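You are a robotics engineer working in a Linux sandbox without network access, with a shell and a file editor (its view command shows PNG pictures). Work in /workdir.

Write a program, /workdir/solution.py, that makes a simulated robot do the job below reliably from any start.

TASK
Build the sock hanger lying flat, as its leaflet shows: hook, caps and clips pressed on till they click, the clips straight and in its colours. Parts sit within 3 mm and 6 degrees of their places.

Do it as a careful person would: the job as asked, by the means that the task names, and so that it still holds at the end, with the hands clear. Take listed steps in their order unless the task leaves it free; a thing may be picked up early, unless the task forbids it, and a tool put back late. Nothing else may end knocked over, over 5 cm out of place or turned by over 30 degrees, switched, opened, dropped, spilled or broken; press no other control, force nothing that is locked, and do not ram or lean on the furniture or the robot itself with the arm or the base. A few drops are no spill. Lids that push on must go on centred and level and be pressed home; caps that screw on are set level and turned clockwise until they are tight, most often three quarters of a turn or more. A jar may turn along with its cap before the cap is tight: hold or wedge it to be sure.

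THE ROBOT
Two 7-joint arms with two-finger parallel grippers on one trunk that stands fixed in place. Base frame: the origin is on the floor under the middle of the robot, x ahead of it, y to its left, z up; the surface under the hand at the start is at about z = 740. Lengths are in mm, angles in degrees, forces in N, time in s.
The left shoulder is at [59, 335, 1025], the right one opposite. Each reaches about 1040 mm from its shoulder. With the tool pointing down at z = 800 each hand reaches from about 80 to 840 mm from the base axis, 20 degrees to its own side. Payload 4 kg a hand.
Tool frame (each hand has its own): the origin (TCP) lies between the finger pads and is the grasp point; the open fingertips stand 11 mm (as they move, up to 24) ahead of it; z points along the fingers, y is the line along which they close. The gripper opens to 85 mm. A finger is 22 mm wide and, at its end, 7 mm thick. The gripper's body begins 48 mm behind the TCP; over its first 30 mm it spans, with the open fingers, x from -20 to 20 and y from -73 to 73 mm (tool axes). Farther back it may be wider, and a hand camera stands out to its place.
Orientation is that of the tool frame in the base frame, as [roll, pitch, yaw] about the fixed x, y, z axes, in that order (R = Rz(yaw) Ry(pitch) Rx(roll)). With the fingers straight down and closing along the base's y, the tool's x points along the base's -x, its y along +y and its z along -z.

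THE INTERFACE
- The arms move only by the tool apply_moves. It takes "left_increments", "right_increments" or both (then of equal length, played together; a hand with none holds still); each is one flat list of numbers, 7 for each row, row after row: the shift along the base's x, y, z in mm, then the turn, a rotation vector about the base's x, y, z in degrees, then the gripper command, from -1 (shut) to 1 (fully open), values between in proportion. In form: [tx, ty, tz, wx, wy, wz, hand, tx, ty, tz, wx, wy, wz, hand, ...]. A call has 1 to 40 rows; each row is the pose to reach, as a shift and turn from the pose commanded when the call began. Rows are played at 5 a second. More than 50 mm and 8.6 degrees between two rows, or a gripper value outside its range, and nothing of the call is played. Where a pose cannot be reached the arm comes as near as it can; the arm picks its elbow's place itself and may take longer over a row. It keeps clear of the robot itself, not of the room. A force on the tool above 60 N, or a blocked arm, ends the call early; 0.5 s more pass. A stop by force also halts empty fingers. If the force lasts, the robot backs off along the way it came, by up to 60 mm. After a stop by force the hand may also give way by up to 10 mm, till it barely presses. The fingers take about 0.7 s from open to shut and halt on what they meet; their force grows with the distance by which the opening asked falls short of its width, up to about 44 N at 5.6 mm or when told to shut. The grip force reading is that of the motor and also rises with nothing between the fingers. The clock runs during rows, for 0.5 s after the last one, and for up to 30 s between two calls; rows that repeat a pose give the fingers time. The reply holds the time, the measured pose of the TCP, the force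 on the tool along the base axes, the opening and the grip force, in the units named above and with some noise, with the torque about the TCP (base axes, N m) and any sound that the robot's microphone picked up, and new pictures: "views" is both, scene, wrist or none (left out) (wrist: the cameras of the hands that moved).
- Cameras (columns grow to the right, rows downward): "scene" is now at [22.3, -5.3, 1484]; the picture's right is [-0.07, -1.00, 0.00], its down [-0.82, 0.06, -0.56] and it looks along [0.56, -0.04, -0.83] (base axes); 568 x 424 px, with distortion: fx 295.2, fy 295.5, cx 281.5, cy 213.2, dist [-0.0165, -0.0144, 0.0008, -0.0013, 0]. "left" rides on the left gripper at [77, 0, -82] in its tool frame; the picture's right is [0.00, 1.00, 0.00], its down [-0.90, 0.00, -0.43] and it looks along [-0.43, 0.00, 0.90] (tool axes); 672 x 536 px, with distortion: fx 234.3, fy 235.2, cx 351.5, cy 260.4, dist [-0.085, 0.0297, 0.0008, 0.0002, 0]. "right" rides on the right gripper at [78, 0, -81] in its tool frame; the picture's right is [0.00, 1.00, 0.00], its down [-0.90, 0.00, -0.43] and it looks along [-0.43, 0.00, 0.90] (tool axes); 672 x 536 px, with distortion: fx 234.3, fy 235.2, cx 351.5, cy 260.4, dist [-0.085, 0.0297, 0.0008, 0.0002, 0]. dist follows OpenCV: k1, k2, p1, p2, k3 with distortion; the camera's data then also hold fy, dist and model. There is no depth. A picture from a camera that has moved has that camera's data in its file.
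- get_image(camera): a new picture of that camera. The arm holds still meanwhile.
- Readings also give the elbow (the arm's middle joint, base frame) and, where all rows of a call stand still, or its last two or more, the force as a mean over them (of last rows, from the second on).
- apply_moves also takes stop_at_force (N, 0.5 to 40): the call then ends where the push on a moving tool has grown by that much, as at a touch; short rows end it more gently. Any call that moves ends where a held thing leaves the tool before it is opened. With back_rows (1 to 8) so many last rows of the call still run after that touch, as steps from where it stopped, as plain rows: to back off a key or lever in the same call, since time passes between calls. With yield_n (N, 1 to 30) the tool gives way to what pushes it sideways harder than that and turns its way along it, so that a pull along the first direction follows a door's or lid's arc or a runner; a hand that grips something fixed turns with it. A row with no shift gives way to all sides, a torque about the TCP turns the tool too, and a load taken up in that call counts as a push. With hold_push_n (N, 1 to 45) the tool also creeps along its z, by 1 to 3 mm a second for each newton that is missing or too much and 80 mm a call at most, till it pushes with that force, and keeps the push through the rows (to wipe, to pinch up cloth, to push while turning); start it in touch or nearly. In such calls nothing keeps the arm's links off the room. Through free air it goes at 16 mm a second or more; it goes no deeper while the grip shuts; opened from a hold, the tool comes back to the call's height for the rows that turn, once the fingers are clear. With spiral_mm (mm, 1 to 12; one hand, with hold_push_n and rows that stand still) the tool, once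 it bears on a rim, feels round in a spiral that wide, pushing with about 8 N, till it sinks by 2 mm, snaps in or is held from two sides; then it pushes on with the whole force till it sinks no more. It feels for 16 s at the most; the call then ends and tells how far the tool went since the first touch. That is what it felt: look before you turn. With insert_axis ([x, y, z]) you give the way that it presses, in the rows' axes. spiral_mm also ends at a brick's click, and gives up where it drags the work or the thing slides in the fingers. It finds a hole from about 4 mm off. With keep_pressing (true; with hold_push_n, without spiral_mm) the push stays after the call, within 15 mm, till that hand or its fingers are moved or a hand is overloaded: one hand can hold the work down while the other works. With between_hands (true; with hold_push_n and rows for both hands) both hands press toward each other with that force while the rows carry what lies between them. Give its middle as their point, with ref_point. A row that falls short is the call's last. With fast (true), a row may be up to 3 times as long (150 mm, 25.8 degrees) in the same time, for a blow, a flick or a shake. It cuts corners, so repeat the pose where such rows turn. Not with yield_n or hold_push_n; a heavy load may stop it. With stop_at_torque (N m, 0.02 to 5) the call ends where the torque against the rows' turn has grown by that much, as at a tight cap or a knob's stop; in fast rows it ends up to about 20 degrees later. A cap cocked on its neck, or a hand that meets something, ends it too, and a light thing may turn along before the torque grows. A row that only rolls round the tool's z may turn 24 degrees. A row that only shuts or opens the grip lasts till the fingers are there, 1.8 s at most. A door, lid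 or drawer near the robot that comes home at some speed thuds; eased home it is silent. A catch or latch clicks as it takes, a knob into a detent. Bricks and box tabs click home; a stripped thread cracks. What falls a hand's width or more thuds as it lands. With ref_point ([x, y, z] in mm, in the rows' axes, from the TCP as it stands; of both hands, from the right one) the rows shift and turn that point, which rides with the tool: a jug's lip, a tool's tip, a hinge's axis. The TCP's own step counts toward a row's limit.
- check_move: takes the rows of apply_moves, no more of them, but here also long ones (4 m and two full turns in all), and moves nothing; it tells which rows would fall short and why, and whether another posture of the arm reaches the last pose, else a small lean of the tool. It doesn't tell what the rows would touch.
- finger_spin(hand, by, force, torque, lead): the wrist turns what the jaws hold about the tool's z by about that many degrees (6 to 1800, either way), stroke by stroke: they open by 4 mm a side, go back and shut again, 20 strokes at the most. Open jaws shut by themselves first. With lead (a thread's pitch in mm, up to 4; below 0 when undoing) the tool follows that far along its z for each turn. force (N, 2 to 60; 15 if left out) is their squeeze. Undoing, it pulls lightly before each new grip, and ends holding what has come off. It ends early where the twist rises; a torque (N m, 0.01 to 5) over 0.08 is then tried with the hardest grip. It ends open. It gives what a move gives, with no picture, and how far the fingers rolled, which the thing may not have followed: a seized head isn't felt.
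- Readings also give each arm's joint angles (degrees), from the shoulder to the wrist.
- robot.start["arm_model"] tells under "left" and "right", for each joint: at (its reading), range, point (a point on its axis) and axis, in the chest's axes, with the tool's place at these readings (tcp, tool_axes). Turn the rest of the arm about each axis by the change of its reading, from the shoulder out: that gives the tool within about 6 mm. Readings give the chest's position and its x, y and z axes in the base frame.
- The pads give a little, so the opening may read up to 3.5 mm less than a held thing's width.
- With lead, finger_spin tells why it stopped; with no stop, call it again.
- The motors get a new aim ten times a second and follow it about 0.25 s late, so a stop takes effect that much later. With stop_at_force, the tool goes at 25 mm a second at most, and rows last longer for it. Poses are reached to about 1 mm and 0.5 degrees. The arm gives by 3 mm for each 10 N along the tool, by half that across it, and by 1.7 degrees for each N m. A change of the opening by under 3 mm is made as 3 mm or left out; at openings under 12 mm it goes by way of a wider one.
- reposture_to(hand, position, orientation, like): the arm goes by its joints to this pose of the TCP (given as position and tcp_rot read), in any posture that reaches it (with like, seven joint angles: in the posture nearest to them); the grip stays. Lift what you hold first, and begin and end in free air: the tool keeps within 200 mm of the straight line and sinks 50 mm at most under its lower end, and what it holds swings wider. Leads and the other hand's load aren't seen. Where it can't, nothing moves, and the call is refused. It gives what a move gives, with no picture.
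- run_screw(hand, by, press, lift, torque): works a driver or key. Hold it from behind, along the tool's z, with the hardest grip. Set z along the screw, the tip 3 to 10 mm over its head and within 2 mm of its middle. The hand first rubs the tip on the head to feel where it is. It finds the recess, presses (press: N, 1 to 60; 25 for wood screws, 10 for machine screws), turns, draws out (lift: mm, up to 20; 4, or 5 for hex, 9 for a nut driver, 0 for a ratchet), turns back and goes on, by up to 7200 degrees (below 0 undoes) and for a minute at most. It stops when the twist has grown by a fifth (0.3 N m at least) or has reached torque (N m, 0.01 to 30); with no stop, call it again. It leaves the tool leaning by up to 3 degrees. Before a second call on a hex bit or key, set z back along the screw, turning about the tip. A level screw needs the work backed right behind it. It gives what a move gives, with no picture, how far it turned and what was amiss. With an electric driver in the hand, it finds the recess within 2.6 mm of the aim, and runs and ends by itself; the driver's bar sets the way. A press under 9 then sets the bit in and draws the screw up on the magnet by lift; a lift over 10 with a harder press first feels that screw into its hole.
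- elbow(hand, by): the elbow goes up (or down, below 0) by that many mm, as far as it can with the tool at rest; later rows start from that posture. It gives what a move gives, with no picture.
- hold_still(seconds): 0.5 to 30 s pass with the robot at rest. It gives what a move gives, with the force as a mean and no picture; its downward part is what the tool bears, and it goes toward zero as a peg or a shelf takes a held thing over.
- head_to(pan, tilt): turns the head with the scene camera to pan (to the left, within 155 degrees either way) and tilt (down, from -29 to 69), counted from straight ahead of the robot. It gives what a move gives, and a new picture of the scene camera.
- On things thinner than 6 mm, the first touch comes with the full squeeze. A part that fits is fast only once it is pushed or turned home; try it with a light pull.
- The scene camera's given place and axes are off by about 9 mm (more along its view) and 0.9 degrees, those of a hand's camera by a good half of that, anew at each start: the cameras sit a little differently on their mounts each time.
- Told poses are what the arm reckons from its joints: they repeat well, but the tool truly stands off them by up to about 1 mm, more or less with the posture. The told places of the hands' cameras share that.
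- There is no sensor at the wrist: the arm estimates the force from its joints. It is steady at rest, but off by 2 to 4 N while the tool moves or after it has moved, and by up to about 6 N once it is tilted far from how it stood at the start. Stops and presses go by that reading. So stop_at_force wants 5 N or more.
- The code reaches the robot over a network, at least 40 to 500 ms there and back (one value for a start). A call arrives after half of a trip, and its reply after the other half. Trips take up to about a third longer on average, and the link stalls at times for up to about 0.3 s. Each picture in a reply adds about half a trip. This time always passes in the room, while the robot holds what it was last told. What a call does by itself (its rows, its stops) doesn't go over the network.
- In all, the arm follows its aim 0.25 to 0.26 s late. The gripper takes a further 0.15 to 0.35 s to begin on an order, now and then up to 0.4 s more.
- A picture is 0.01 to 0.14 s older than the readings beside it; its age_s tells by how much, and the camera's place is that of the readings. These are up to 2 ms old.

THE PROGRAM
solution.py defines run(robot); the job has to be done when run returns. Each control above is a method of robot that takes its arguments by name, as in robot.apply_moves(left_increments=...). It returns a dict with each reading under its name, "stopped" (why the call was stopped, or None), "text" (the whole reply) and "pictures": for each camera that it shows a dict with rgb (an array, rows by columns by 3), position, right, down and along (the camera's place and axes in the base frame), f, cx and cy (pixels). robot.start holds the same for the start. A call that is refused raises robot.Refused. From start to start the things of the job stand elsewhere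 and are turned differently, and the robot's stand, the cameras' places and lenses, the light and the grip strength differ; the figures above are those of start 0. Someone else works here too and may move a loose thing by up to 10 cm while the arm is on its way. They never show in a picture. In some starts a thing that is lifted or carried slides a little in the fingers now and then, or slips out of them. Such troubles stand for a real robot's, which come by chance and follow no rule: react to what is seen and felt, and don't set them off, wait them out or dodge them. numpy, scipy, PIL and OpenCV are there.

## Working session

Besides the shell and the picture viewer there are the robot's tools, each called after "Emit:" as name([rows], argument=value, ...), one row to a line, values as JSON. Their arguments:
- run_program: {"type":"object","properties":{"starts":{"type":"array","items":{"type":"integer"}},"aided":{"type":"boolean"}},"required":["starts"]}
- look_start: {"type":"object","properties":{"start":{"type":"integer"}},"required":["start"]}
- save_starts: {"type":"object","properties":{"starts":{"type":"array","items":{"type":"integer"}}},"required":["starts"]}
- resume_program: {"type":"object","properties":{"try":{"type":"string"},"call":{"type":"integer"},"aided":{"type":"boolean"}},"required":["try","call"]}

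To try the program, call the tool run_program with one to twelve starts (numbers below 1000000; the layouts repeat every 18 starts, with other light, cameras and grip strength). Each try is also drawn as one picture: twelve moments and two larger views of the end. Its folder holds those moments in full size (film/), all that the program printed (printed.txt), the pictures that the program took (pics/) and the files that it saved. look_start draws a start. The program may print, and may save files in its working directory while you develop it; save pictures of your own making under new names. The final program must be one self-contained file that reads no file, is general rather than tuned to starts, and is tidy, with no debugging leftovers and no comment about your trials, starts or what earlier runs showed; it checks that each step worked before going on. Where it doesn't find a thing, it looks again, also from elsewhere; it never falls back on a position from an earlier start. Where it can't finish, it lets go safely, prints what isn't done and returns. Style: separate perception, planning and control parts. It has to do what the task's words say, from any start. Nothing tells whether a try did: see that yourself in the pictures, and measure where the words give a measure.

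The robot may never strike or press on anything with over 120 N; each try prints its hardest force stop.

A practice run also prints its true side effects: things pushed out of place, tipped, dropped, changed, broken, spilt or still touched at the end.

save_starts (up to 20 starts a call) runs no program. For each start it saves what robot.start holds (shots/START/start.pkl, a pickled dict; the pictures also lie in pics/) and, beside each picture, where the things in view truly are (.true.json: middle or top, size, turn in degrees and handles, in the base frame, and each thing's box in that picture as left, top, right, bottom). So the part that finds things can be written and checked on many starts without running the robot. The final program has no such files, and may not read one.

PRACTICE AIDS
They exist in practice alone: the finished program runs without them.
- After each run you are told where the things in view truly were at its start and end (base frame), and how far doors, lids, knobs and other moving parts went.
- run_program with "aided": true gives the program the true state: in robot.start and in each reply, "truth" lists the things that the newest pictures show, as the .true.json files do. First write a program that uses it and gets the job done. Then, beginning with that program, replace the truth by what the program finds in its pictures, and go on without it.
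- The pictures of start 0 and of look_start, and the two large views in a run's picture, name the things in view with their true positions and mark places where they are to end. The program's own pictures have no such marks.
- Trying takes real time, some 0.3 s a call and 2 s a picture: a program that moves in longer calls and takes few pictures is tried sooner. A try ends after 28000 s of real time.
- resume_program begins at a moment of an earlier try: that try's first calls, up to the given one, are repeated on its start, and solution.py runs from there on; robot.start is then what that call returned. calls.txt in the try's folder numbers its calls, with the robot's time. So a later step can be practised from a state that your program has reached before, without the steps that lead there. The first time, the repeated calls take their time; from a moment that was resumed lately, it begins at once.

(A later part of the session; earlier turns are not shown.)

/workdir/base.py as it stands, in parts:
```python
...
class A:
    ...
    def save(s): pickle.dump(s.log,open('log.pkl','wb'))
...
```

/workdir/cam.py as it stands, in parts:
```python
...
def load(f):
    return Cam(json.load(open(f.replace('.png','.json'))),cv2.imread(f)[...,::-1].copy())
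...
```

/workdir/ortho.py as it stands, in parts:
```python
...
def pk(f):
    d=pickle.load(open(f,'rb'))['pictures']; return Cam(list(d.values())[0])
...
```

```bash
cd /workdir; ls; ls runs; cat base.py; cat cam.py; cat ortho.py; cat ba.py; cat kin_test.py; cat lg
```

```text
ba.py
base.py
cal0.pkl
cam.py
kin_test.py
lg
ortho.py
pics
runs
shots
show_true.py
solution.py
src
start0
v
002_start0
003_start0
005_start0
006_start0
007_start0
008_start0
009_start0
import numpy as np, cv2, pickle
from scipy.spatial.transform import Rotation as Rot
def rpy(a): return Rot.from_euler('xyz',a,degrees=True).as_matrix()
def rz(a): return rpy([0,0,a])
def ry(a): return rpy([0,a,0])
def rx(a): return rpy([a,0,0])
DOWN=rpy([180,0,0])
LOG=open('log.txt','w')
def P(*a): print(*a,file=LOG,flush=True)
class A:
    def __init__(s,robot):
        s.r=robot; s.last=robot.start; s.log=[('start',{},robot.start)]
        s.g={h:robot.start[h+'_width']/42.5-1 for h in('left','right')}
    def call(s,name,**k):
        o=getattr(s.r,name)(**k); s.log.append((name,k,o))
        if 'left_position' in o: s.last=o
        return o
    def pose(s,h): return np.array(s.last[h+'_position']),rpy(s.last[h+'_tcp_rot'])
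    def go(s,h,p=None,R=None,w=None,step=40,rs=8,hold=0,d=None,**k):
        p0,R0=s.pose(h)
        if d is not None: p=p0+np.array(d,float)
        p=p0 if p is None else np.array(p,float); R=R0 if R is None else R
        if w is not None: s.g[h]=w/42.5-1
        s.g[h]=float(np.clip(s.g[h],-1,1))
        d=p-p0; rv=Rot.from_matrix(R@R0.T).as_rotvec(degrees=True)
        n=int(max(1,np.ceil(np.linalg.norm(d)/step),np.ceil(np.linalg.norm(rv)/rs)))
        rows=[]
        for i in list(range(1,n+1))+[n]*hold: rows+=[*(d*i/n),*(rv*i/n),s.g[h]]
        o=s.call('apply_moves',**{h+'_increments':[float(x) for x in rows]},**k)
        ex=[l[:150] for l in o['text'].split('\n') if not l.startswith(('left','right','chest','head','t:','stopped in','stops so'))]
        P(h[0],p.round(1),'at',o[h+'_position'],'F',o[h+'_contact_force'],'T',o[h+'_wrist_torque'],'w',o[h+'_width'],(o['stopped'] or '')[:60],ex or '')
        return o
    def pic(s,h,name=''):
        return s.call('get_image',camera=h,) if not s.log.append(('tag',name,None)) else None
    def save(s): pickle.dump(s.log,open('log.pkl','wb'))
def run(robot):
    a=A(robot)
    try: main(a)
    finally: a.save()

def truth(a,h,name,near):
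    o=a.pic(h)
    ts=[t for t in o['truth'] if name in t['name']]
    t=min(ts,key=lambda t:np.hypot(t['centre'][0]-near[0],t['centre'][1]-near[1]))
    P('truth',t['name'],t['centre'],t['yaw'],t['tilt'])
    return np.array(t['centre']),t['yaw']
def u(a): return np.array([np.cos(np.radians(a)),np.sin(np.radians(a)),0])
def home(a):
    for h,s in (('left',1),('right',-1)):
        a.go(h,[450,s*330,1000],rz(s*-90)@DOWN); a.go(h,R=DOWN)
def pick(a,h,name,near,off,dd=90,z=774.5,w=36):
    c,yaw=truth(a,h,name,near); d=yaw+dd if dd is not None else 0
    d=(d+180)%360-180
    p=c+u(d)*off; R=rz(d)@DOWN
    a.go(h,[p[0],p[1],830],R,w=w)
    c,yaw=truth(a,h,name,near); d=yaw+dd if dd is not None else 0
    p=c+u(d)*off; R=rz(d)@DOWN
    a.go(h,[p[0],p[1],790],R,w=w)
    a.go(h,[p[0],p[1],z],R,step=10)
    a.go(h,w=0)
    a.go(h,[p[0],p[1],830],R)
def push(a,h,fmax,st=2,n=14):
    for i in range(n):
        o=a.go(h,d=[0,0,-st],hold=2)
        if o[h+'_contact_force'][2]>fmax: break
import numpy as np, cv2, json, pickle
class Cam:
    def __init__(s,d,rgb=None):
        s.p=np.array(d['position'],float); R=np.array([d['right'],d['down'],d['along']],float)
        u,_,vt=np.linalg.svd(R); s.R=u@vt
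        s.K=np.array([[d['f'],0,d['cx']],[0,d.get('fy',d['f']),d['cy']],[0,0,1]]); s.dist=np.array(d.get('dist',[0]*5),float)
        s.rgb=d.get('rgb',rgb)
    def proj(s,P):
        P=np.asarray(P,float); q=(P-s.p)@s.R.T; z=np.maximum(q[...,2],1e-3); x=q[...,0]/z; y=q[...,1]/z
        k1,k2,p1,p2,k3=s.dist; r=x*x+y*y; k=1+r*(k1+r*(k2+r*k3))
        xd=x*k+2*p1*x*y+p2*(r+2*x*x); yd=y*k+p1*(r+2*y*y)+2*p2*x*y
        return np.stack([xd*s.K[0,0]+s.K[0,2],yd*s.K[1,1]+s.K[1,2]],-1)
    def ray(s,uv):
        n=cv2.undistortPointsIter(np.array(uv,float).reshape(-1,1,2),s.K,s.dist,None,None,(3,50,1e-9)).reshape(-1,2)
        d=np.c_[n,np.ones(len(n))]@s.R
        return d/np.linalg.norm(d,axis=1)[:,None]
    def onz(s,uv,z):
        d=s.ray(uv); return s.p+d*((z-s.p[2])/d[:,2])[:,None]
    def rect(s,o,u,v,w,h,res):
        a,b=np.meshgrid(np.arange(int(w/res))*res,np.arange(int(h/res))*res)
        m=s.proj(np.array(o)+a[...,None]*np.array(u)+b[...,None]*np.array(v)).astype(np.float32)
        return cv2.remap(s.rgb,m[...,0],m[...,1],cv2.INTER_CUBIC)
def load(f):
    return Cam(json.load(open(f.replace('.png','.json'))),cv2.imread(f)[...,::-1].copy())
def tri(obs):
    A=np.zeros((3,3));b=np.zeros(3)
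    for c,uv in obs:
        d=c.ray(uv)[0];M=np.eye(3)-np.outer(d,d);A+=M;b+=M@c.p
    return np.linalg.solve(A,b)
def save(n,im): cv2.imwrite(n,np.ascontiguousarray(im[...,::-1]))
from cam import *
def pk(f):
    d=pickle.load(open(f,'rb'))['pictures']; return Cam(list(d.values())[0])
def ortho(c,x,y,z,yaw,w,h,res=0.2,grid=10):
    # picture right = part x, picture up = part y
    a=np.radians(yaw); u=np.array([np.cos(a),np.sin(a),0]); v=np.array([np.sin(a),-np.cos(a),0])
    im=c.rect(np.array([x,y,z])-u*w/2-v*h/2,u,v,w,h,res).copy()
    for i in np.arange(-(w//2//grid)*grid,w/2,grid):
        for j in np.arange(-(h//2//grid)*grid,h/2,grid):
            p=(int((i+w/2)/res),int((j+h/2)/res)); cv2.drawMarker(im,p,(0,255,0) if i==0 or j==0 else (0,0,0),cv2.MARKER_CROSS,5,1)
    return im
from ortho import *
from scipy.spatial.transform import Rotation as Rot
from scipy.optimize import least_squares
import copy
def logcams(f,hand=None):
    L=pickle.load(open(f,'rb')); out=[]
    for n,k,o in L:
        if n=='get_image' and (hand is None or k['camera']==hand): out.append(Cam(o['pictures'][k['camera']]))
    return out
def adj(c,x):
    d=copy.copy(c); d.p=c.p+x[:3]@c.R; d.R=Rot.from_rotvec(np.radians(x[3:6])).as_matrix()@c.R
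    if len(x)>6:
        d.K=c.K.copy(); d.K[0,0]*=1+x[6]/100; d.K[1,1]*=1+x[6]/100
    if len(x)>7: d.K[0,2]+=x[7]; d.K[1,2]+=x[8]; d.dist=c.dist+np.array([x[9]/100,0,0,0,0])
    return d
def ba(cs,o,w,h,z=760,n=6):
    x=np.zeros(n); res=0.5
    for it in range(3):
        cc=[adj(c,x) for c in cs]
        ims=[cv2.cvtColor(c.rect([*o,z],[0,-1,0],[-1,0,0],w,h,res),cv2.COLOR_RGB2GRAY) for c in cc]
        nrm=lambda g:np.clip(128+150*(cv2.GaussianBlur(np.log(g+5.),(0,0),1.2)-cv2.GaussianBlur(np.log(g+5.),(0,0),10)),0,255).astype(np.uint8)
        g=[nrm(i) for i in ims]
        p0=cv2.goodFeaturesToTrack(g[0],300,0.03,8,blockSize=9)
        W=lambda p:np.c_[o[0]-p[:,1]*res,o[1]-p[:,0]*res,np.full(len(p),z)]
        obs=[]
        for j,c in enumerate(cc):
            p1,st,e=cv2.calcOpticalFlowPyrLK(g[0],g[j],p0,None,winSize=(21,21),maxLevel=2 if it==0 else 1)
            pb,st2,_=cv2.calcOpticalFlowPyrLK(g[j],g[0],p1,None,winSize=(21,21),maxLevel=2 if it==0 else 1)
            ok=(st[:,0]>0)&(np.linalg.norm(pb-p0,axis=2)[:,0]<.5)&(e[:,0]<12)
            obs.append((c.proj(W(p1[:,0])),ok))
        ok=np.array([k for _,k in obs]); keep=ok.sum(0)>=4; ok=ok[:,keep]; uv=np.array([a for a,_ in obs])[:,keep]
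        def f(x,ret=False):
            cc=[adj(c,x) for c in cs]
            d=np.array([c.ray(a) for c,a in zip(cc,uv)]); P=np.array([c.p for c in cc])
            M=(np.eye(3)-d[...,None]*d[...,None,:])*ok[...,None,None]
            X=np.linalg.solve(M.sum(0),np.einsum('cnij,cj->ni',M,P)[...,None])[...,0]
            if ret: return X
            return ((np.array([c.proj(X) for c in cc])-uv)[ok]).ravel()
        r=least_squares(f,x,loss='cauchy',f_scale=0.4); x=r.x
        print(keep.sum(),ok.sum(),x.round(2),np.median(abs(r.fun)).round(2),np.percentile(f(x,True)[:,2],[10,50,90]).round(1))
    return x
if __name__=='__main__':
    L=logcams('runs/005_start0/log.pkl','left'); R=logcams('runs/005_start0/log.pkl','right')
    for n in (6,7,10):
        xl=ba(L[:11],[660,220],480,360,n=n); xr=ba(R[:11],[660,220],480,360,n=n)
        if n==6: pickle.dump((xl,xr),open('cal0.pkl','wb'))
import numpy as np,pickle
from scipy.spatial.transform import Rotation as Rot
def rpy(a): return Rot.from_euler('xyz',a,degrees=True).as_matrix()
def rot(a,t):
    K=np.array([[0,-a[2],a[1]],[a[2],0,-a[0]],[-a[1],a[0],0]]); return np.eye(3)+np.sin(t)*K+(1-np.cos(t))*K@K
class Kin:
    def __init__(s,st,h):
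        m=st['arm_model'][h]; s.q0=np.radians(m['at']); s.pt=np.array(m['point'])+st['chest position']; s.ax=np.array(m['axis']); s.ax/=np.linalg.norm(s.ax,axis=1)[:,None]
        s.tcp=np.array(m['tcp'])+st['chest position']; s.T=np.array(m['tool_axes']).T
    def fk(s,q):
        R=np.eye(3);t=np.zeros(3);P=[];A=[]
        for i in range(7):
            P.append(R@s.pt[i]+t);A.append(R@s.ax[i]); r=rot(s.ax[i],q[i]-s.q0[i]); t=t+R@(s.pt[i]-r@s.pt[i]); R=R@r
        return R@s.tcp+t,R@s.T,np.array(P),np.array(A)
    def follow(s,q,p,R):
        for i in range(4):
            p0,R0,P,A=s.fk(q); J=np.vstack([np.cross(A,p0-P).T/1000,A.T]); e=np.r_[(p-p0)/1000,Rot.from_matrix(R@R0.T).as_rotvec()]
            q=q+J.T@np.linalg.solve(J@J.T+1e-5*np.eye(6),e)
        return q
for run in ('005','008'):
  L=pickle.load(open(f'runs/{run}_start0/log.pkl','rb')); st=L[0][2]; last=st
  for n,k,o in L[1:]:
    if n!='apply_moves': continue
    h='left' if 'left_increments' in k else 'right'; K=Kin(st,h)
    q=np.radians(last[h+'_joint angles']); p0=np.array(last[h+'_position']);R0=rpy(last[h+'_tcp_rot'])
    for r in np.reshape(k[h+'_increments'],(-1,7)): q=K.follow(q,p0+r[:3],Rot.from_rotvec(r[3:6],degrees=True).as_matrix()@R0)
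    d=np.degrees(q)-o[h+'_joint angles']
    fe=np.linalg.norm(K.fk(np.radians(o[h+'_joint angles']))[0]-o[h+'_position'])
    if abs(d).max()>2.5: print(run,h,np.round(last[h+'_joint angles']),np.round(o[h+'_joint angles']),d.round(),fe.round(1))
    last=o
#!/bin/bash
cat $(ls -d runs/* | tail -1)/log.txt | sed 's/  */ /g; s/stopped in row//; s/: the force on the tool ch.*ged//; s/ T \[[^]]*\]//' | grep -vE '(830|900|860|790|800|787|1000)\. ?\] at' | cut -c1-200
```

View /workdir/start0/pics/000_scene.png

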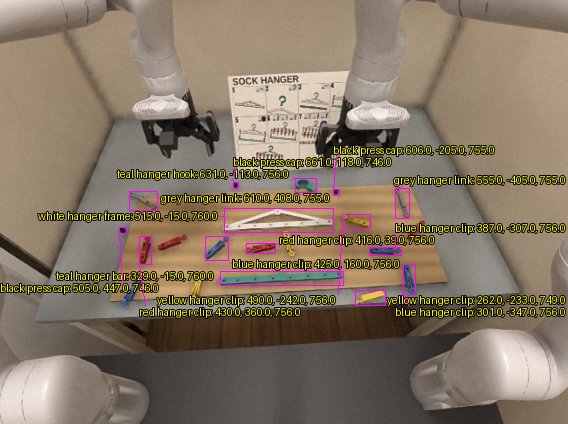

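```bash
cd /workdir; ls -t v | head -60; ls runs/003_start0 runs/009_start0; ls runs/009_start0/pics | tail; cat show_true.py; tail -60 solution.py
```

```text
a.png
b.png
runs/003_start0:
bl.pkl
bmid.pkl
calls.txt
cap.pkl
capu.pkl
clip.pkl
clip2.pkl
clip3.pkl
clips.pkl
film
film.png
fl.pkl
fm2.pkl
fmid.pkl
fr.pkl
fr2.pkl
hook.pkl
leaf0.pkl
leaf1.pkl
leaf2.pkl
leaf3.pkl
leaf4.pkl
leaf5.pkl
leaf6.pkl
leaf7.pkl
leaf8.pkl
link.pkl
link2.pkl
link3.pkl
pics
printed.txt
side.pkl
solution.py

runs/009_start0:
calls.txt
film
film.png
log.pkl
log.txt
pics
printed.txt
solution.py
079_right.json
079_right.png
080_right.json
080_right.png
084_right.json
084_right.png
086_right.json
086_right.png
090_right.json
090_right.png
import json,sys,pickle
for s in sys.argv[1:]:
    seen={}
    for c in ['scene','left','right']:
        for t in json.load(open(f'shots/{s}/pics/000_{c}.true.json'))['things']:
            seen[(t['name'],tuple(t['centre']))]=t
    d=pickle.load(open(f'shots/{s}/start.pkl','rb'))
    print('---',s,len(seen),d['left_position'],d['left_tcp_rot'],d['right_position'],d['right_tcp_rot'],d['pictures']['scene']['position'],d.get('head pan, tilt'),d['chest position'])
    for k in sorted(seen):
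        t=seen[k]
        if t['tilt']!=0 or 'frame' in k[0] or 'bar' in k[0] or 'hanger' not in k[0] and 'cap' not in k[0]: print('   ',t['name'],t['centre'],t['yaw'],t['tilt'],t['foot_top_z'])
        P(h[0],p.round(1),'at',o[h+'_position'],'F',o[h+'_contact_force'],'T',o[h+'_wrist_torque'],'w',o[h+'_width'],(o['stopped'] or '')[:60],ex or '')
        return o
    def pic(s,h,name=''):
        return s.call('get_image',camera=h,) if not s.log.append(('tag',name,None)) else None
    def save(s): pickle.dump(s.log,open('log.pkl','wb'))
def run(robot):
    a=A(robot)
    try: main(a)
    finally: a.save()

def truth(a,h,name,near):
    o=a.pic(h)
    ts=[t for t in o['truth'] if name in t['name']]
    t=min(ts,key=lambda t:np.hypot(t['centre'][0]-near[0],t['centre'][1]-near[1]))
    P('truth',t['name'],t['centre'],t['yaw'],t['tilt'])
    return np.array(t['centre']),t['yaw']
def u(a): return np.array([np.cos(np.radians(a)),np.sin(np.radians(a)),0])
def home(a):
    for h,s in (('left',1),('right',-1)):
        a.go(h,[450,s*330,1000],rz(s*-90)@DOWN); a.go(h,R=DOWN)
def pick(a,h,name,near,off,dd=90,z=774.5,w=36):
    c,yaw=truth(a,h,name,near); d=yaw+dd if dd is not None else 0
    d=(d+180)%360-180
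    p=c+u(d)*off; R=rz(d)@DOWN
    a.go(h,[p[0],p[1],830],R,w=w)
    c,yaw=truth(a,h,name,near); d=yaw+dd if dd is not None else 0
    p=c+u(d)*off; R=rz(d)@DOWN
    a.go(h,[p[0],p[1],790],R,w=w)
    a.go(h,[p[0],p[1],z],R,step=10)
    a.go(h,w=0)
    a.go(h,[p[0],p[1],830],R)
def push(a,h,fmax,st=2,n=14):
    for i in range(n):
        o=a.go(h,d=[0,0,-st],hold=2)
        if o[h+'_contact_force'][2]>fmax: break
def main(a):
    home(a)
    for h,name,near,off,eye,slot,turn in (('left','red',[449,286],8,33.5,(-25.5,116.67),0),('right','yellow',[490,-242],-10,33.5,(-25.5,-70),0),('right','hook',[631,-113],0,0,None,0)):
        if name=='hook':
            a.go(h,[600,-130,830],DOWN); a.pic(h); a.go(h,[600,-170,830],rz(40)@DOWN); a.pic(h)
            a.go(h,[631,-113,830],rz(-53-90)@DOWN); a.pic(h)
            break
        a.go(h,[near[0]-30,near[1],900],DOWN)
        pick(a,h,name,near,off)
        a.go(h,[470,slot[1],860],DOWN)
        c,yaw=truth(a,h,'frame',[515,-15]); d=yaw+90; R=rz(d)@DOWN
        pin=c+u(d)*slot[0]+u(d+90)*slot[1]
        p=pin-u(d)*(eye-off)
        a.go(h,[p[0],p[1],800],R)
        for dx,dy in [(0,0),(0,-1),(0,1),(1,0),(-1,0),(1,-1),(-1,-1),(1,1),(-1,1)]:
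            P('off',dx,dy)
            q=p+u(d)*dx+u(d+90)*dy
            a.go(h,[q[0],q[1],787],R,step=5)
            o=a.go(h,[q[0],q[1],772],R,step=1,stop_at_force=8); a.pic(h)
            if o[h+'_position'][2]<782: break
        push(a,h,35,2.5); a.pic(h)
        a.go(h,d=[0,0,14]);a.go(h,d=[0,0,5]); truth(a,h,name,pin);truth(a,h,'frame',pin); a.go(h,d=[0,0,-15],stop_at_force=6);
        a.go(h,w=34); a.go(h,d=[0,0,60],hold=1); a.pic(h)
        truth(a,h,name,pin)
        a.go(h,[450,330 if h=='left' else -330,1000],DOWN)
```

```bash
cd /workdir; python3 -c "
from ortho import *
ims=[pk(f'runs/003_start0/leaf{i}.pkl').rgb for i in (0,1,2,3)]
save('v/a.png',np.vstack([np.hstack(ims[:2]),np.hstack(ims[2:])]))
ims=[cv2.imread(f'runs/009_start0/pics/{i:03d}_right.png') for i in (80,84,86,90)]
cv2.imwrite('v/b.png',np.vstack([np.hstack(ims[:2]),np.hstack(ims[2:])]))
"; cat runs/009_start0/calls.txt | tail -25
```

```text
50 65.1 s apply_moves
51 65.2 s get_image
52 66.5 s apply_moves
53 67.7 s apply_moves
54 68.9 s apply_moves
55 70.1 s apply_moves
56 71.3 s apply_moves
57 72.6 s apply_moves
58 72.7 s get_image
59 73.6 s apply_moves
60 74.4 s apply_moves
61 74.5 s get_image
62 74.7 s get_image
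63 75.8 s apply_moves
64 77.1 s apply_moves
65 78.3 s apply_moves
66 78.4 s get_image
67 78.6 s get_image
68 81.0 s apply_moves
69 84.0 s apply_moves
70 84.1 s get_image
71 86.0 s apply_moves
72 86.1 s get_image
73 91.4 s apply_moves
74 91.5 s get_image
```

View /workdir/v/a.png

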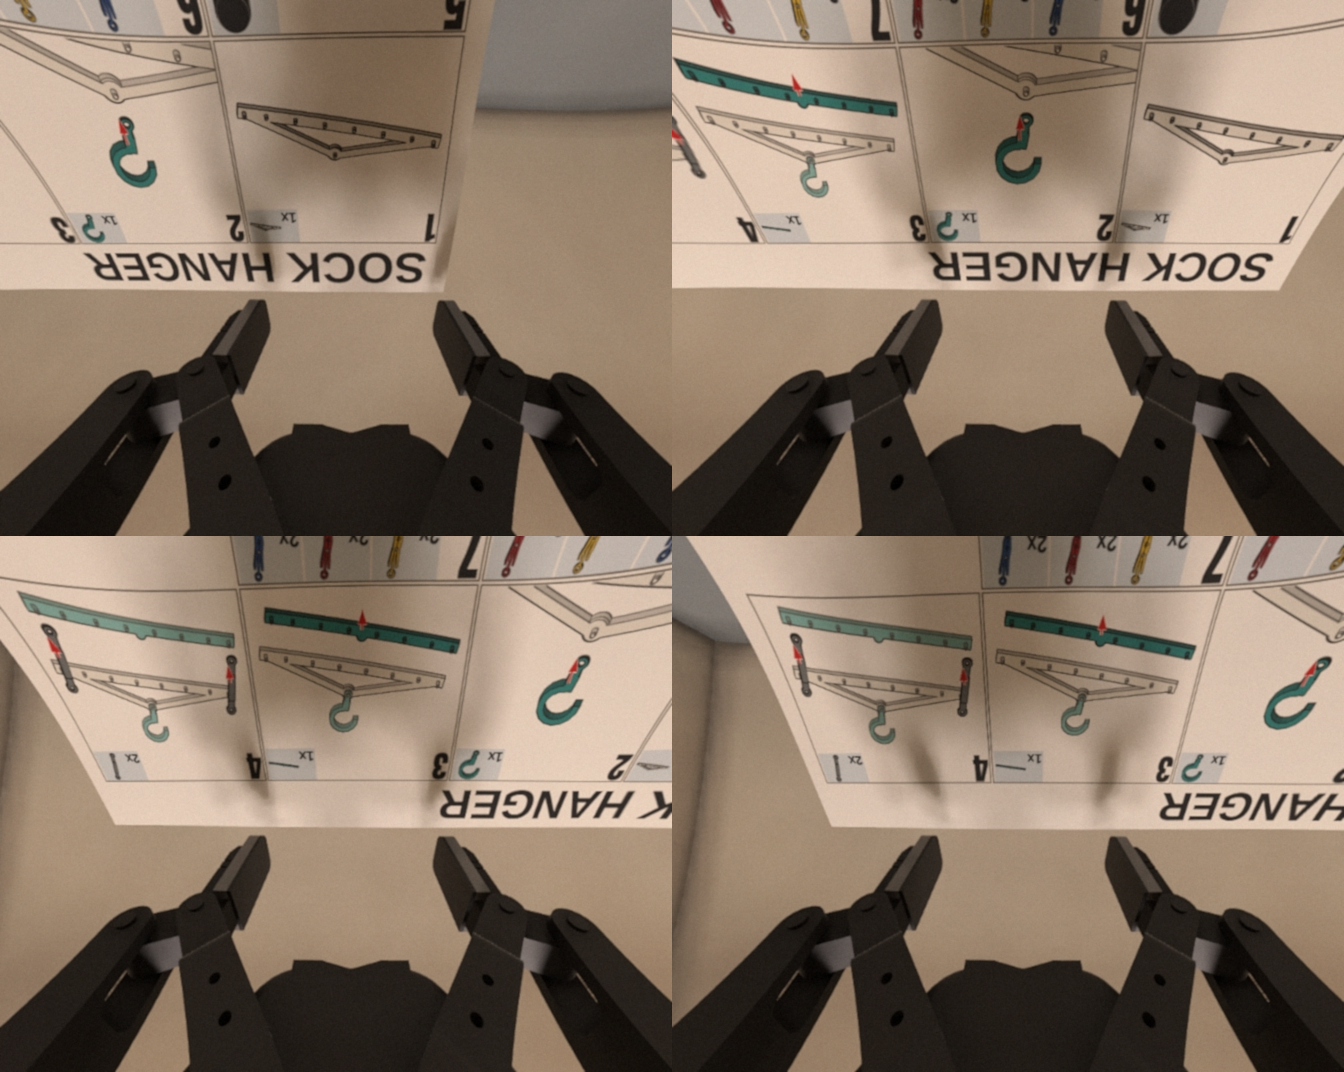

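View /workdir/v/b.png

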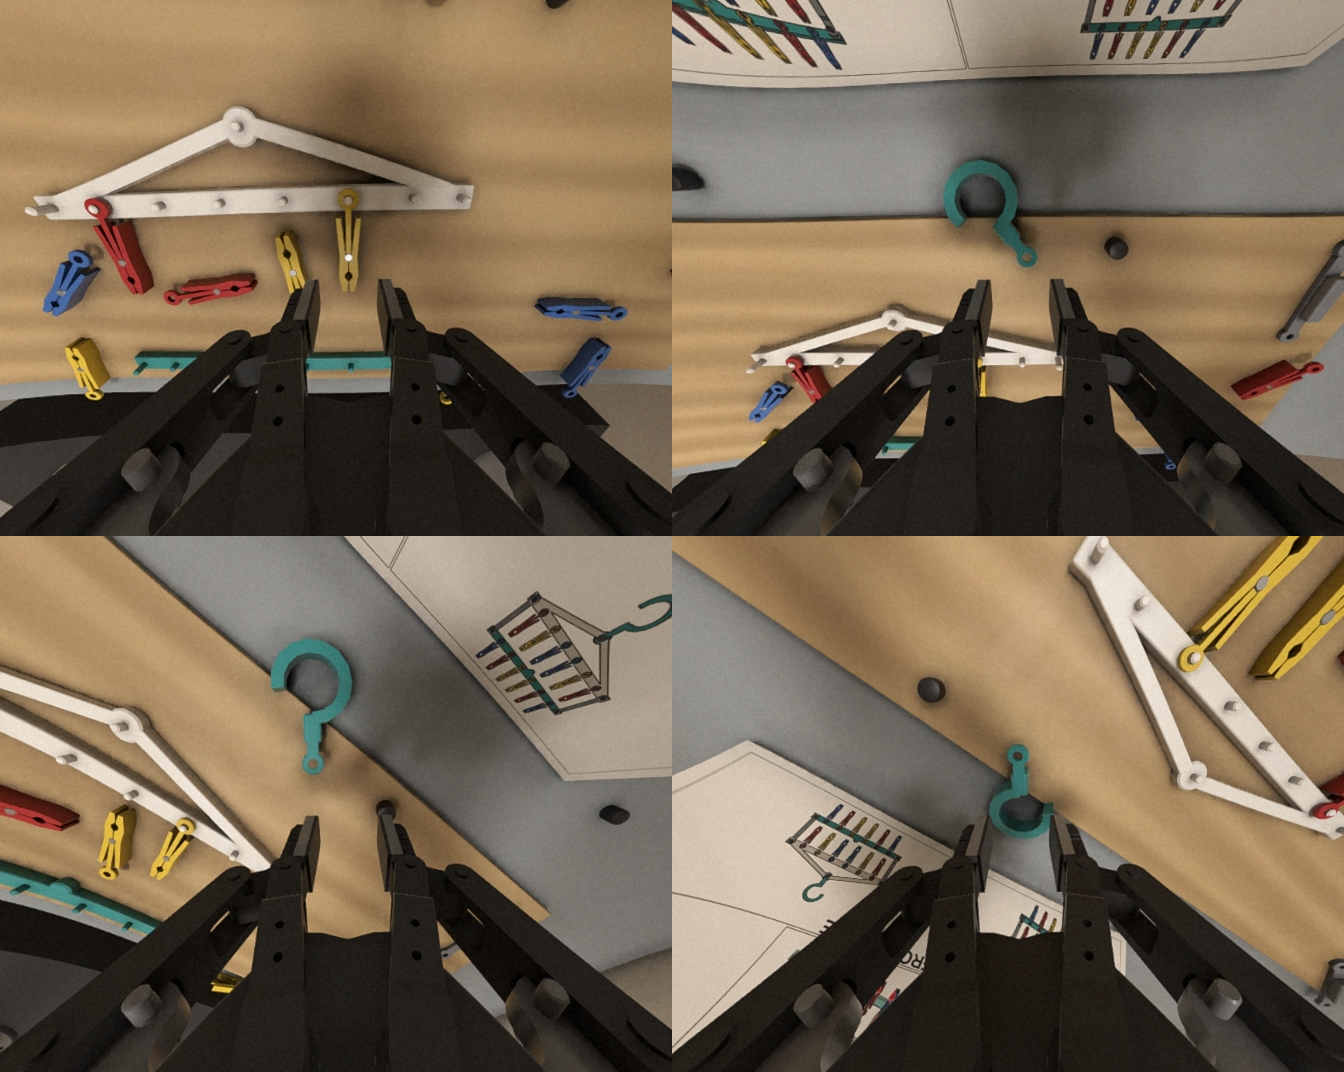

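```bash
cd /workdir; python3 - <<'E'
import pickle,json,numpy as np
for s in list(range(18))+[18,22,24,41]:
    d=pickle.load(open(f'shots/{s}/start.pkl','rb'))
    seen={}
    for c in ['scene','left','right']:
        for t in json.load(open(f'shots/{s}/pics/000_{c}.true.json'))['things']: seen[(t['name'],tuple(t['centre']))]=t
    fr=[(t['centre'],t['yaw']) for t in seen.values() if 'frame' in t['name']]
    print(s,np.round(d['left_position']),np.round(d['left_tcp_rot']),np.round(d['right_position']),np.round(d['right_tcp_rot']),d['chest position'],fr,len(seen))
m=d['arm_model']['left']
for k in m: print(k,m[k])
print(d['arm_model']['right']['range'],d['arm_model']['right']['axis'])
print(list(seen.values())[0]); print(set(t['name'] for t in seen.values()))
print(d.keys()); print({k:v for k,v in d['pictures']['left'].items() if k!='rgb'})
E
```

```text
0 [ 514.  178. 1034.] [180.   0. 180.] [ 431. -160. 1063.] [-180.    0.  180.] [0.0, -0.1, 1025.0] [([515.0, -15.0, 760.0], -90.0)] 16
1 [ 480.  254. 1062.] [180.   0. 180.] [ 442. -126. 1074.] [-180.    0.  180.] [0.1, 0.1, 1024.8] [([700.0, 85.0, 760.0], -89.0)] 16
2 [ 433.  153. 1062.] [-180.    0. -180.] [ 427. -172. 1073.] [180.   0. 180.] [-0.0, -0.1, 1024.9] [([615.0, 35.0, 760.0], -90.0)] 16
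3 [490. 235. 993.] [-180.    0. -180.] [ 443. -120. 1043.] [180.  -0. 180.] [-0.2, -0.2, 1024.9] [([666.0, 85.0, 760.0], -90.0)] 16
4 [ 436.  146. 1064.] [-180.    0.  180.] [ 456. -296. 1026.] [-180.    0. -180.] [-0.0, 0.0, 1024.6] [([617.0, -57.0, 760.0], -89.0)] 16
5 [ 527.  131. 1029.] [ 180.    0. -180.] [ 491. -234.  995.] [-180.    0.  180.] [0.0, 0.1, 1024.8] [([715.0, -65.0, 760.0], -90.0)] 16
6 [ 442.  129. 1039.] [-180.   -0. -180.] [ 474. -267. 1034.] [ 180.    0. -180.] [-0.1, -0.1, 1024.8] [([715.0, -65.0, 760.0], -90.0)] 16
7 [ 488.  238. 1068.] [ 180.    0. -180.] [ 437. -145. 1063.] [180.   0. 180.] [-0.0, 0.2, 1024.8] [([665.0, 35.0, 760.0], -90.0)] 16
8 [ 507.  195. 1035.] [-180.    0. -180.] [ 419. -188. 1073.] [-180.   -0.  180.] [-0.1, 0.2, 1024.7] [([615.0, 85.0, 760.0], -90.0)] 16
9 [ 492.  230. 1034.] [-180.    0.  180.] [ 500. -212. 1022.] [-180.    0.  180.] [-0.0, -0.1, 1024.9] [([616.0, 35.0, 760.0], -90.0)] 16
10 [ 428.  166. 1058.] [180.  -0. 180.] [ 437. -142. 1064.] [-180.    0.  180.] [0.1, -0.1, 1024.8] [([665.0, 35.0, 760.0], -90.0)] 16
11 [ 537.   85. 1003.] [180.   0. 180.] [ 470. -273. 1053.] [180.   0. 180.] [-0.1, 0.0, 1024.8] [([615.0, -65.0, 760.0], -90.0)] 16
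12 [ 472.  271. 1024.] [-180.    0.  180.] [ 512. -182. 1048.] [-180.    0.  180.] [-0.0, 0.1, 1024.8] [([665.0, -15.0, 760.0], -90.0)] 16
13 [ 528.  130. 1006.] [ 180.    0. -180.] [ 486. -244. 1024.] [-180.    0. -180.] [-0.0, -0.1, 1024.7] [([613.0, -75.0, 760.0], -80.0)] 16
14 [ 489.  237. 1015.] [180.   0. 180.] [ 477. -260. 1021.] [180.   0. 180.] [-0.1, 0.0, 1024.8] [([715.0, -13.0, 760.0], -89.0)] 16
15 [ 501.  212. 1041.] [-180.    0.  180.] [ 429. -166. 1074.] [-180.    0.  180.] [-0.1, 0.0, 1024.8] [([548.0, -13.0, 760.0], -86.0)] 16
16 [ 447.  104. 1066.] [180.  -0. 180.] [ 460. -289. 1016.] [180.  -0. 180.] [-0.0, -0.2, 1024.8] [([711.0, -111.0, 760.0], -90.0)] 16
17 [ 511.  184. 1050.] [-180.    0. -180.] [ 490. -235. 1020.] [-180.    0.  180.] [-0.0, 0.2, 1024.9] [([665.0, 35.0, 760.0], -90.0)] 16
18 [516. 169. 996.] [180.   0. 180.] [ 472. -271. 1074.] [-180.    0.  180.] [0.2, -0.0, 1024.5] [([515.0, -15.0, 760.0], -90.0)] 16
22 [ 440.  130. 1051.] [180.   0. 180.] [ 440. -319. 1090.] [-180.    0.  180.] [-0.2, -0.0, 1024.7] [([617.0, -57.0, 760.0], -89.0)] 16
24 [ 514.  177. 1008.] [-180.    0. -180.] [ 465. -280. 1079.] [-180.    0.  180.] [0.1, 0.1, 1024.9] [([715.0, -65.0, 760.0], -90.0)] 16
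41 [ 442.  125. 1047.] [180.  -0. 180.] [ 416. -196. 1085.] [-180.    0.  180.] [-0.1, 0.1, 1024.9] [([715.0, -65.0, 760.0], -90.0)] 16
at [-1.91, 23.46, -44.89, 83.96, 16.61, 79.52, 136.35]
range [[-175.0, 175.0], [-126.0, 126.0], [-175.0, 175.0], [2.0, 145.0], [-175.0, 175.0], [-117.0, 117.0], [-175.0, 175.0]]
point [[60.0, 330.0, -128.4], [59.8, 335.4, 0.0], [143.3, 344.5, 193.0], [223.1, 342.7, 387.8], [367.3, 196.6, 351.2], [442.5, 124.6, 331.7], [442.1, 124.7, 164.3]]
axis [[0.0, 0.0, -1.0], [-0.0333, 0.9994, 0.0], [0.3979, 0.0133, 0.9173], [0.6235, 0.7296, -0.281], [0.7111, -0.6785, -0.184], [0.6903, 0.7235, 0.0], [-0.0016, 0.0015, -1.0]]
slides [False, False, False, False, False, False, False]
tcp [441.9, 124.9, 22.2]
tool_axes [[-1.0, 0.0001, 0.0016], [0.0001, 1.0, 0.0015], [-0.0016, 0.0015, -1.0]]
[[-175.0, 175.0], [-126.0, 126.0], [-175.0, 175.0], [2.0, 145.0], [-175.0, 175.0], [-117.0, 117.0], [-175.0, 175.0]] [[0.0, 0.0, 1.0], [0.4866, 0.8736, 0.0], [-0.3297, 0.1837, -0.926], [-0.6099, 0.7073, 0.3574], [-0.7349, -0.6735, 0.0789], [-0.6756, 0.7373, 0.0003], [-0.0004, -0.0008, 1.0]]
{'name': 'white hanger frame', 'centre': [715.0, -65.0, 760.0], 'size': [320.0, 69.0, 23.0], 'yaw': -90.0, 'tilt': 0, 'foot_top_z': [749.0, 772.0], 'box': [338, 318, 478, 344]}
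{'red hanger clip', 'white hanger frame', 'teal hanger hook', 'teal hanger bar', 'blue hanger clip', 'black press cap', 'grey hanger link', 'yellow hanger clip'}
dict_keys(['stopped', 'text', 't', 'left_position', 'left_tcp_rot', 'left_contact_force', 'left_wrist_torque', 'left_width', 'left_grasp_force', 'left_joint angles', 'left_elbow', 'right_position', 'right_tcp_rot', 'right_contact_force', 'right_wrist_torque', 'right_width', 'right_grasp_force', 'right_joint angles', 'right_elbow', 'chest position', 'chest axes', 'pictures', 'arm_model'])
{'position': array([ 366.1,  124.2, 1129.1]), 'right': array([-1.0e-04,  1.0e+00,  1.5e-03]), 'down': array([ 9.032e-01, -6.000e-04,  4.291e-01]), 'along': array([ 0.4291,  0.0014, -0.9032]), 'f': 234.3, 'cx': 351.5, 'cy': 260.4, 'fy': 235.2, 'dist': array([-0.085 ,  0.0297,  0.0008,  0.0002,  0.    ]), 'model': 'radial', 'age_s': 0.036}
```

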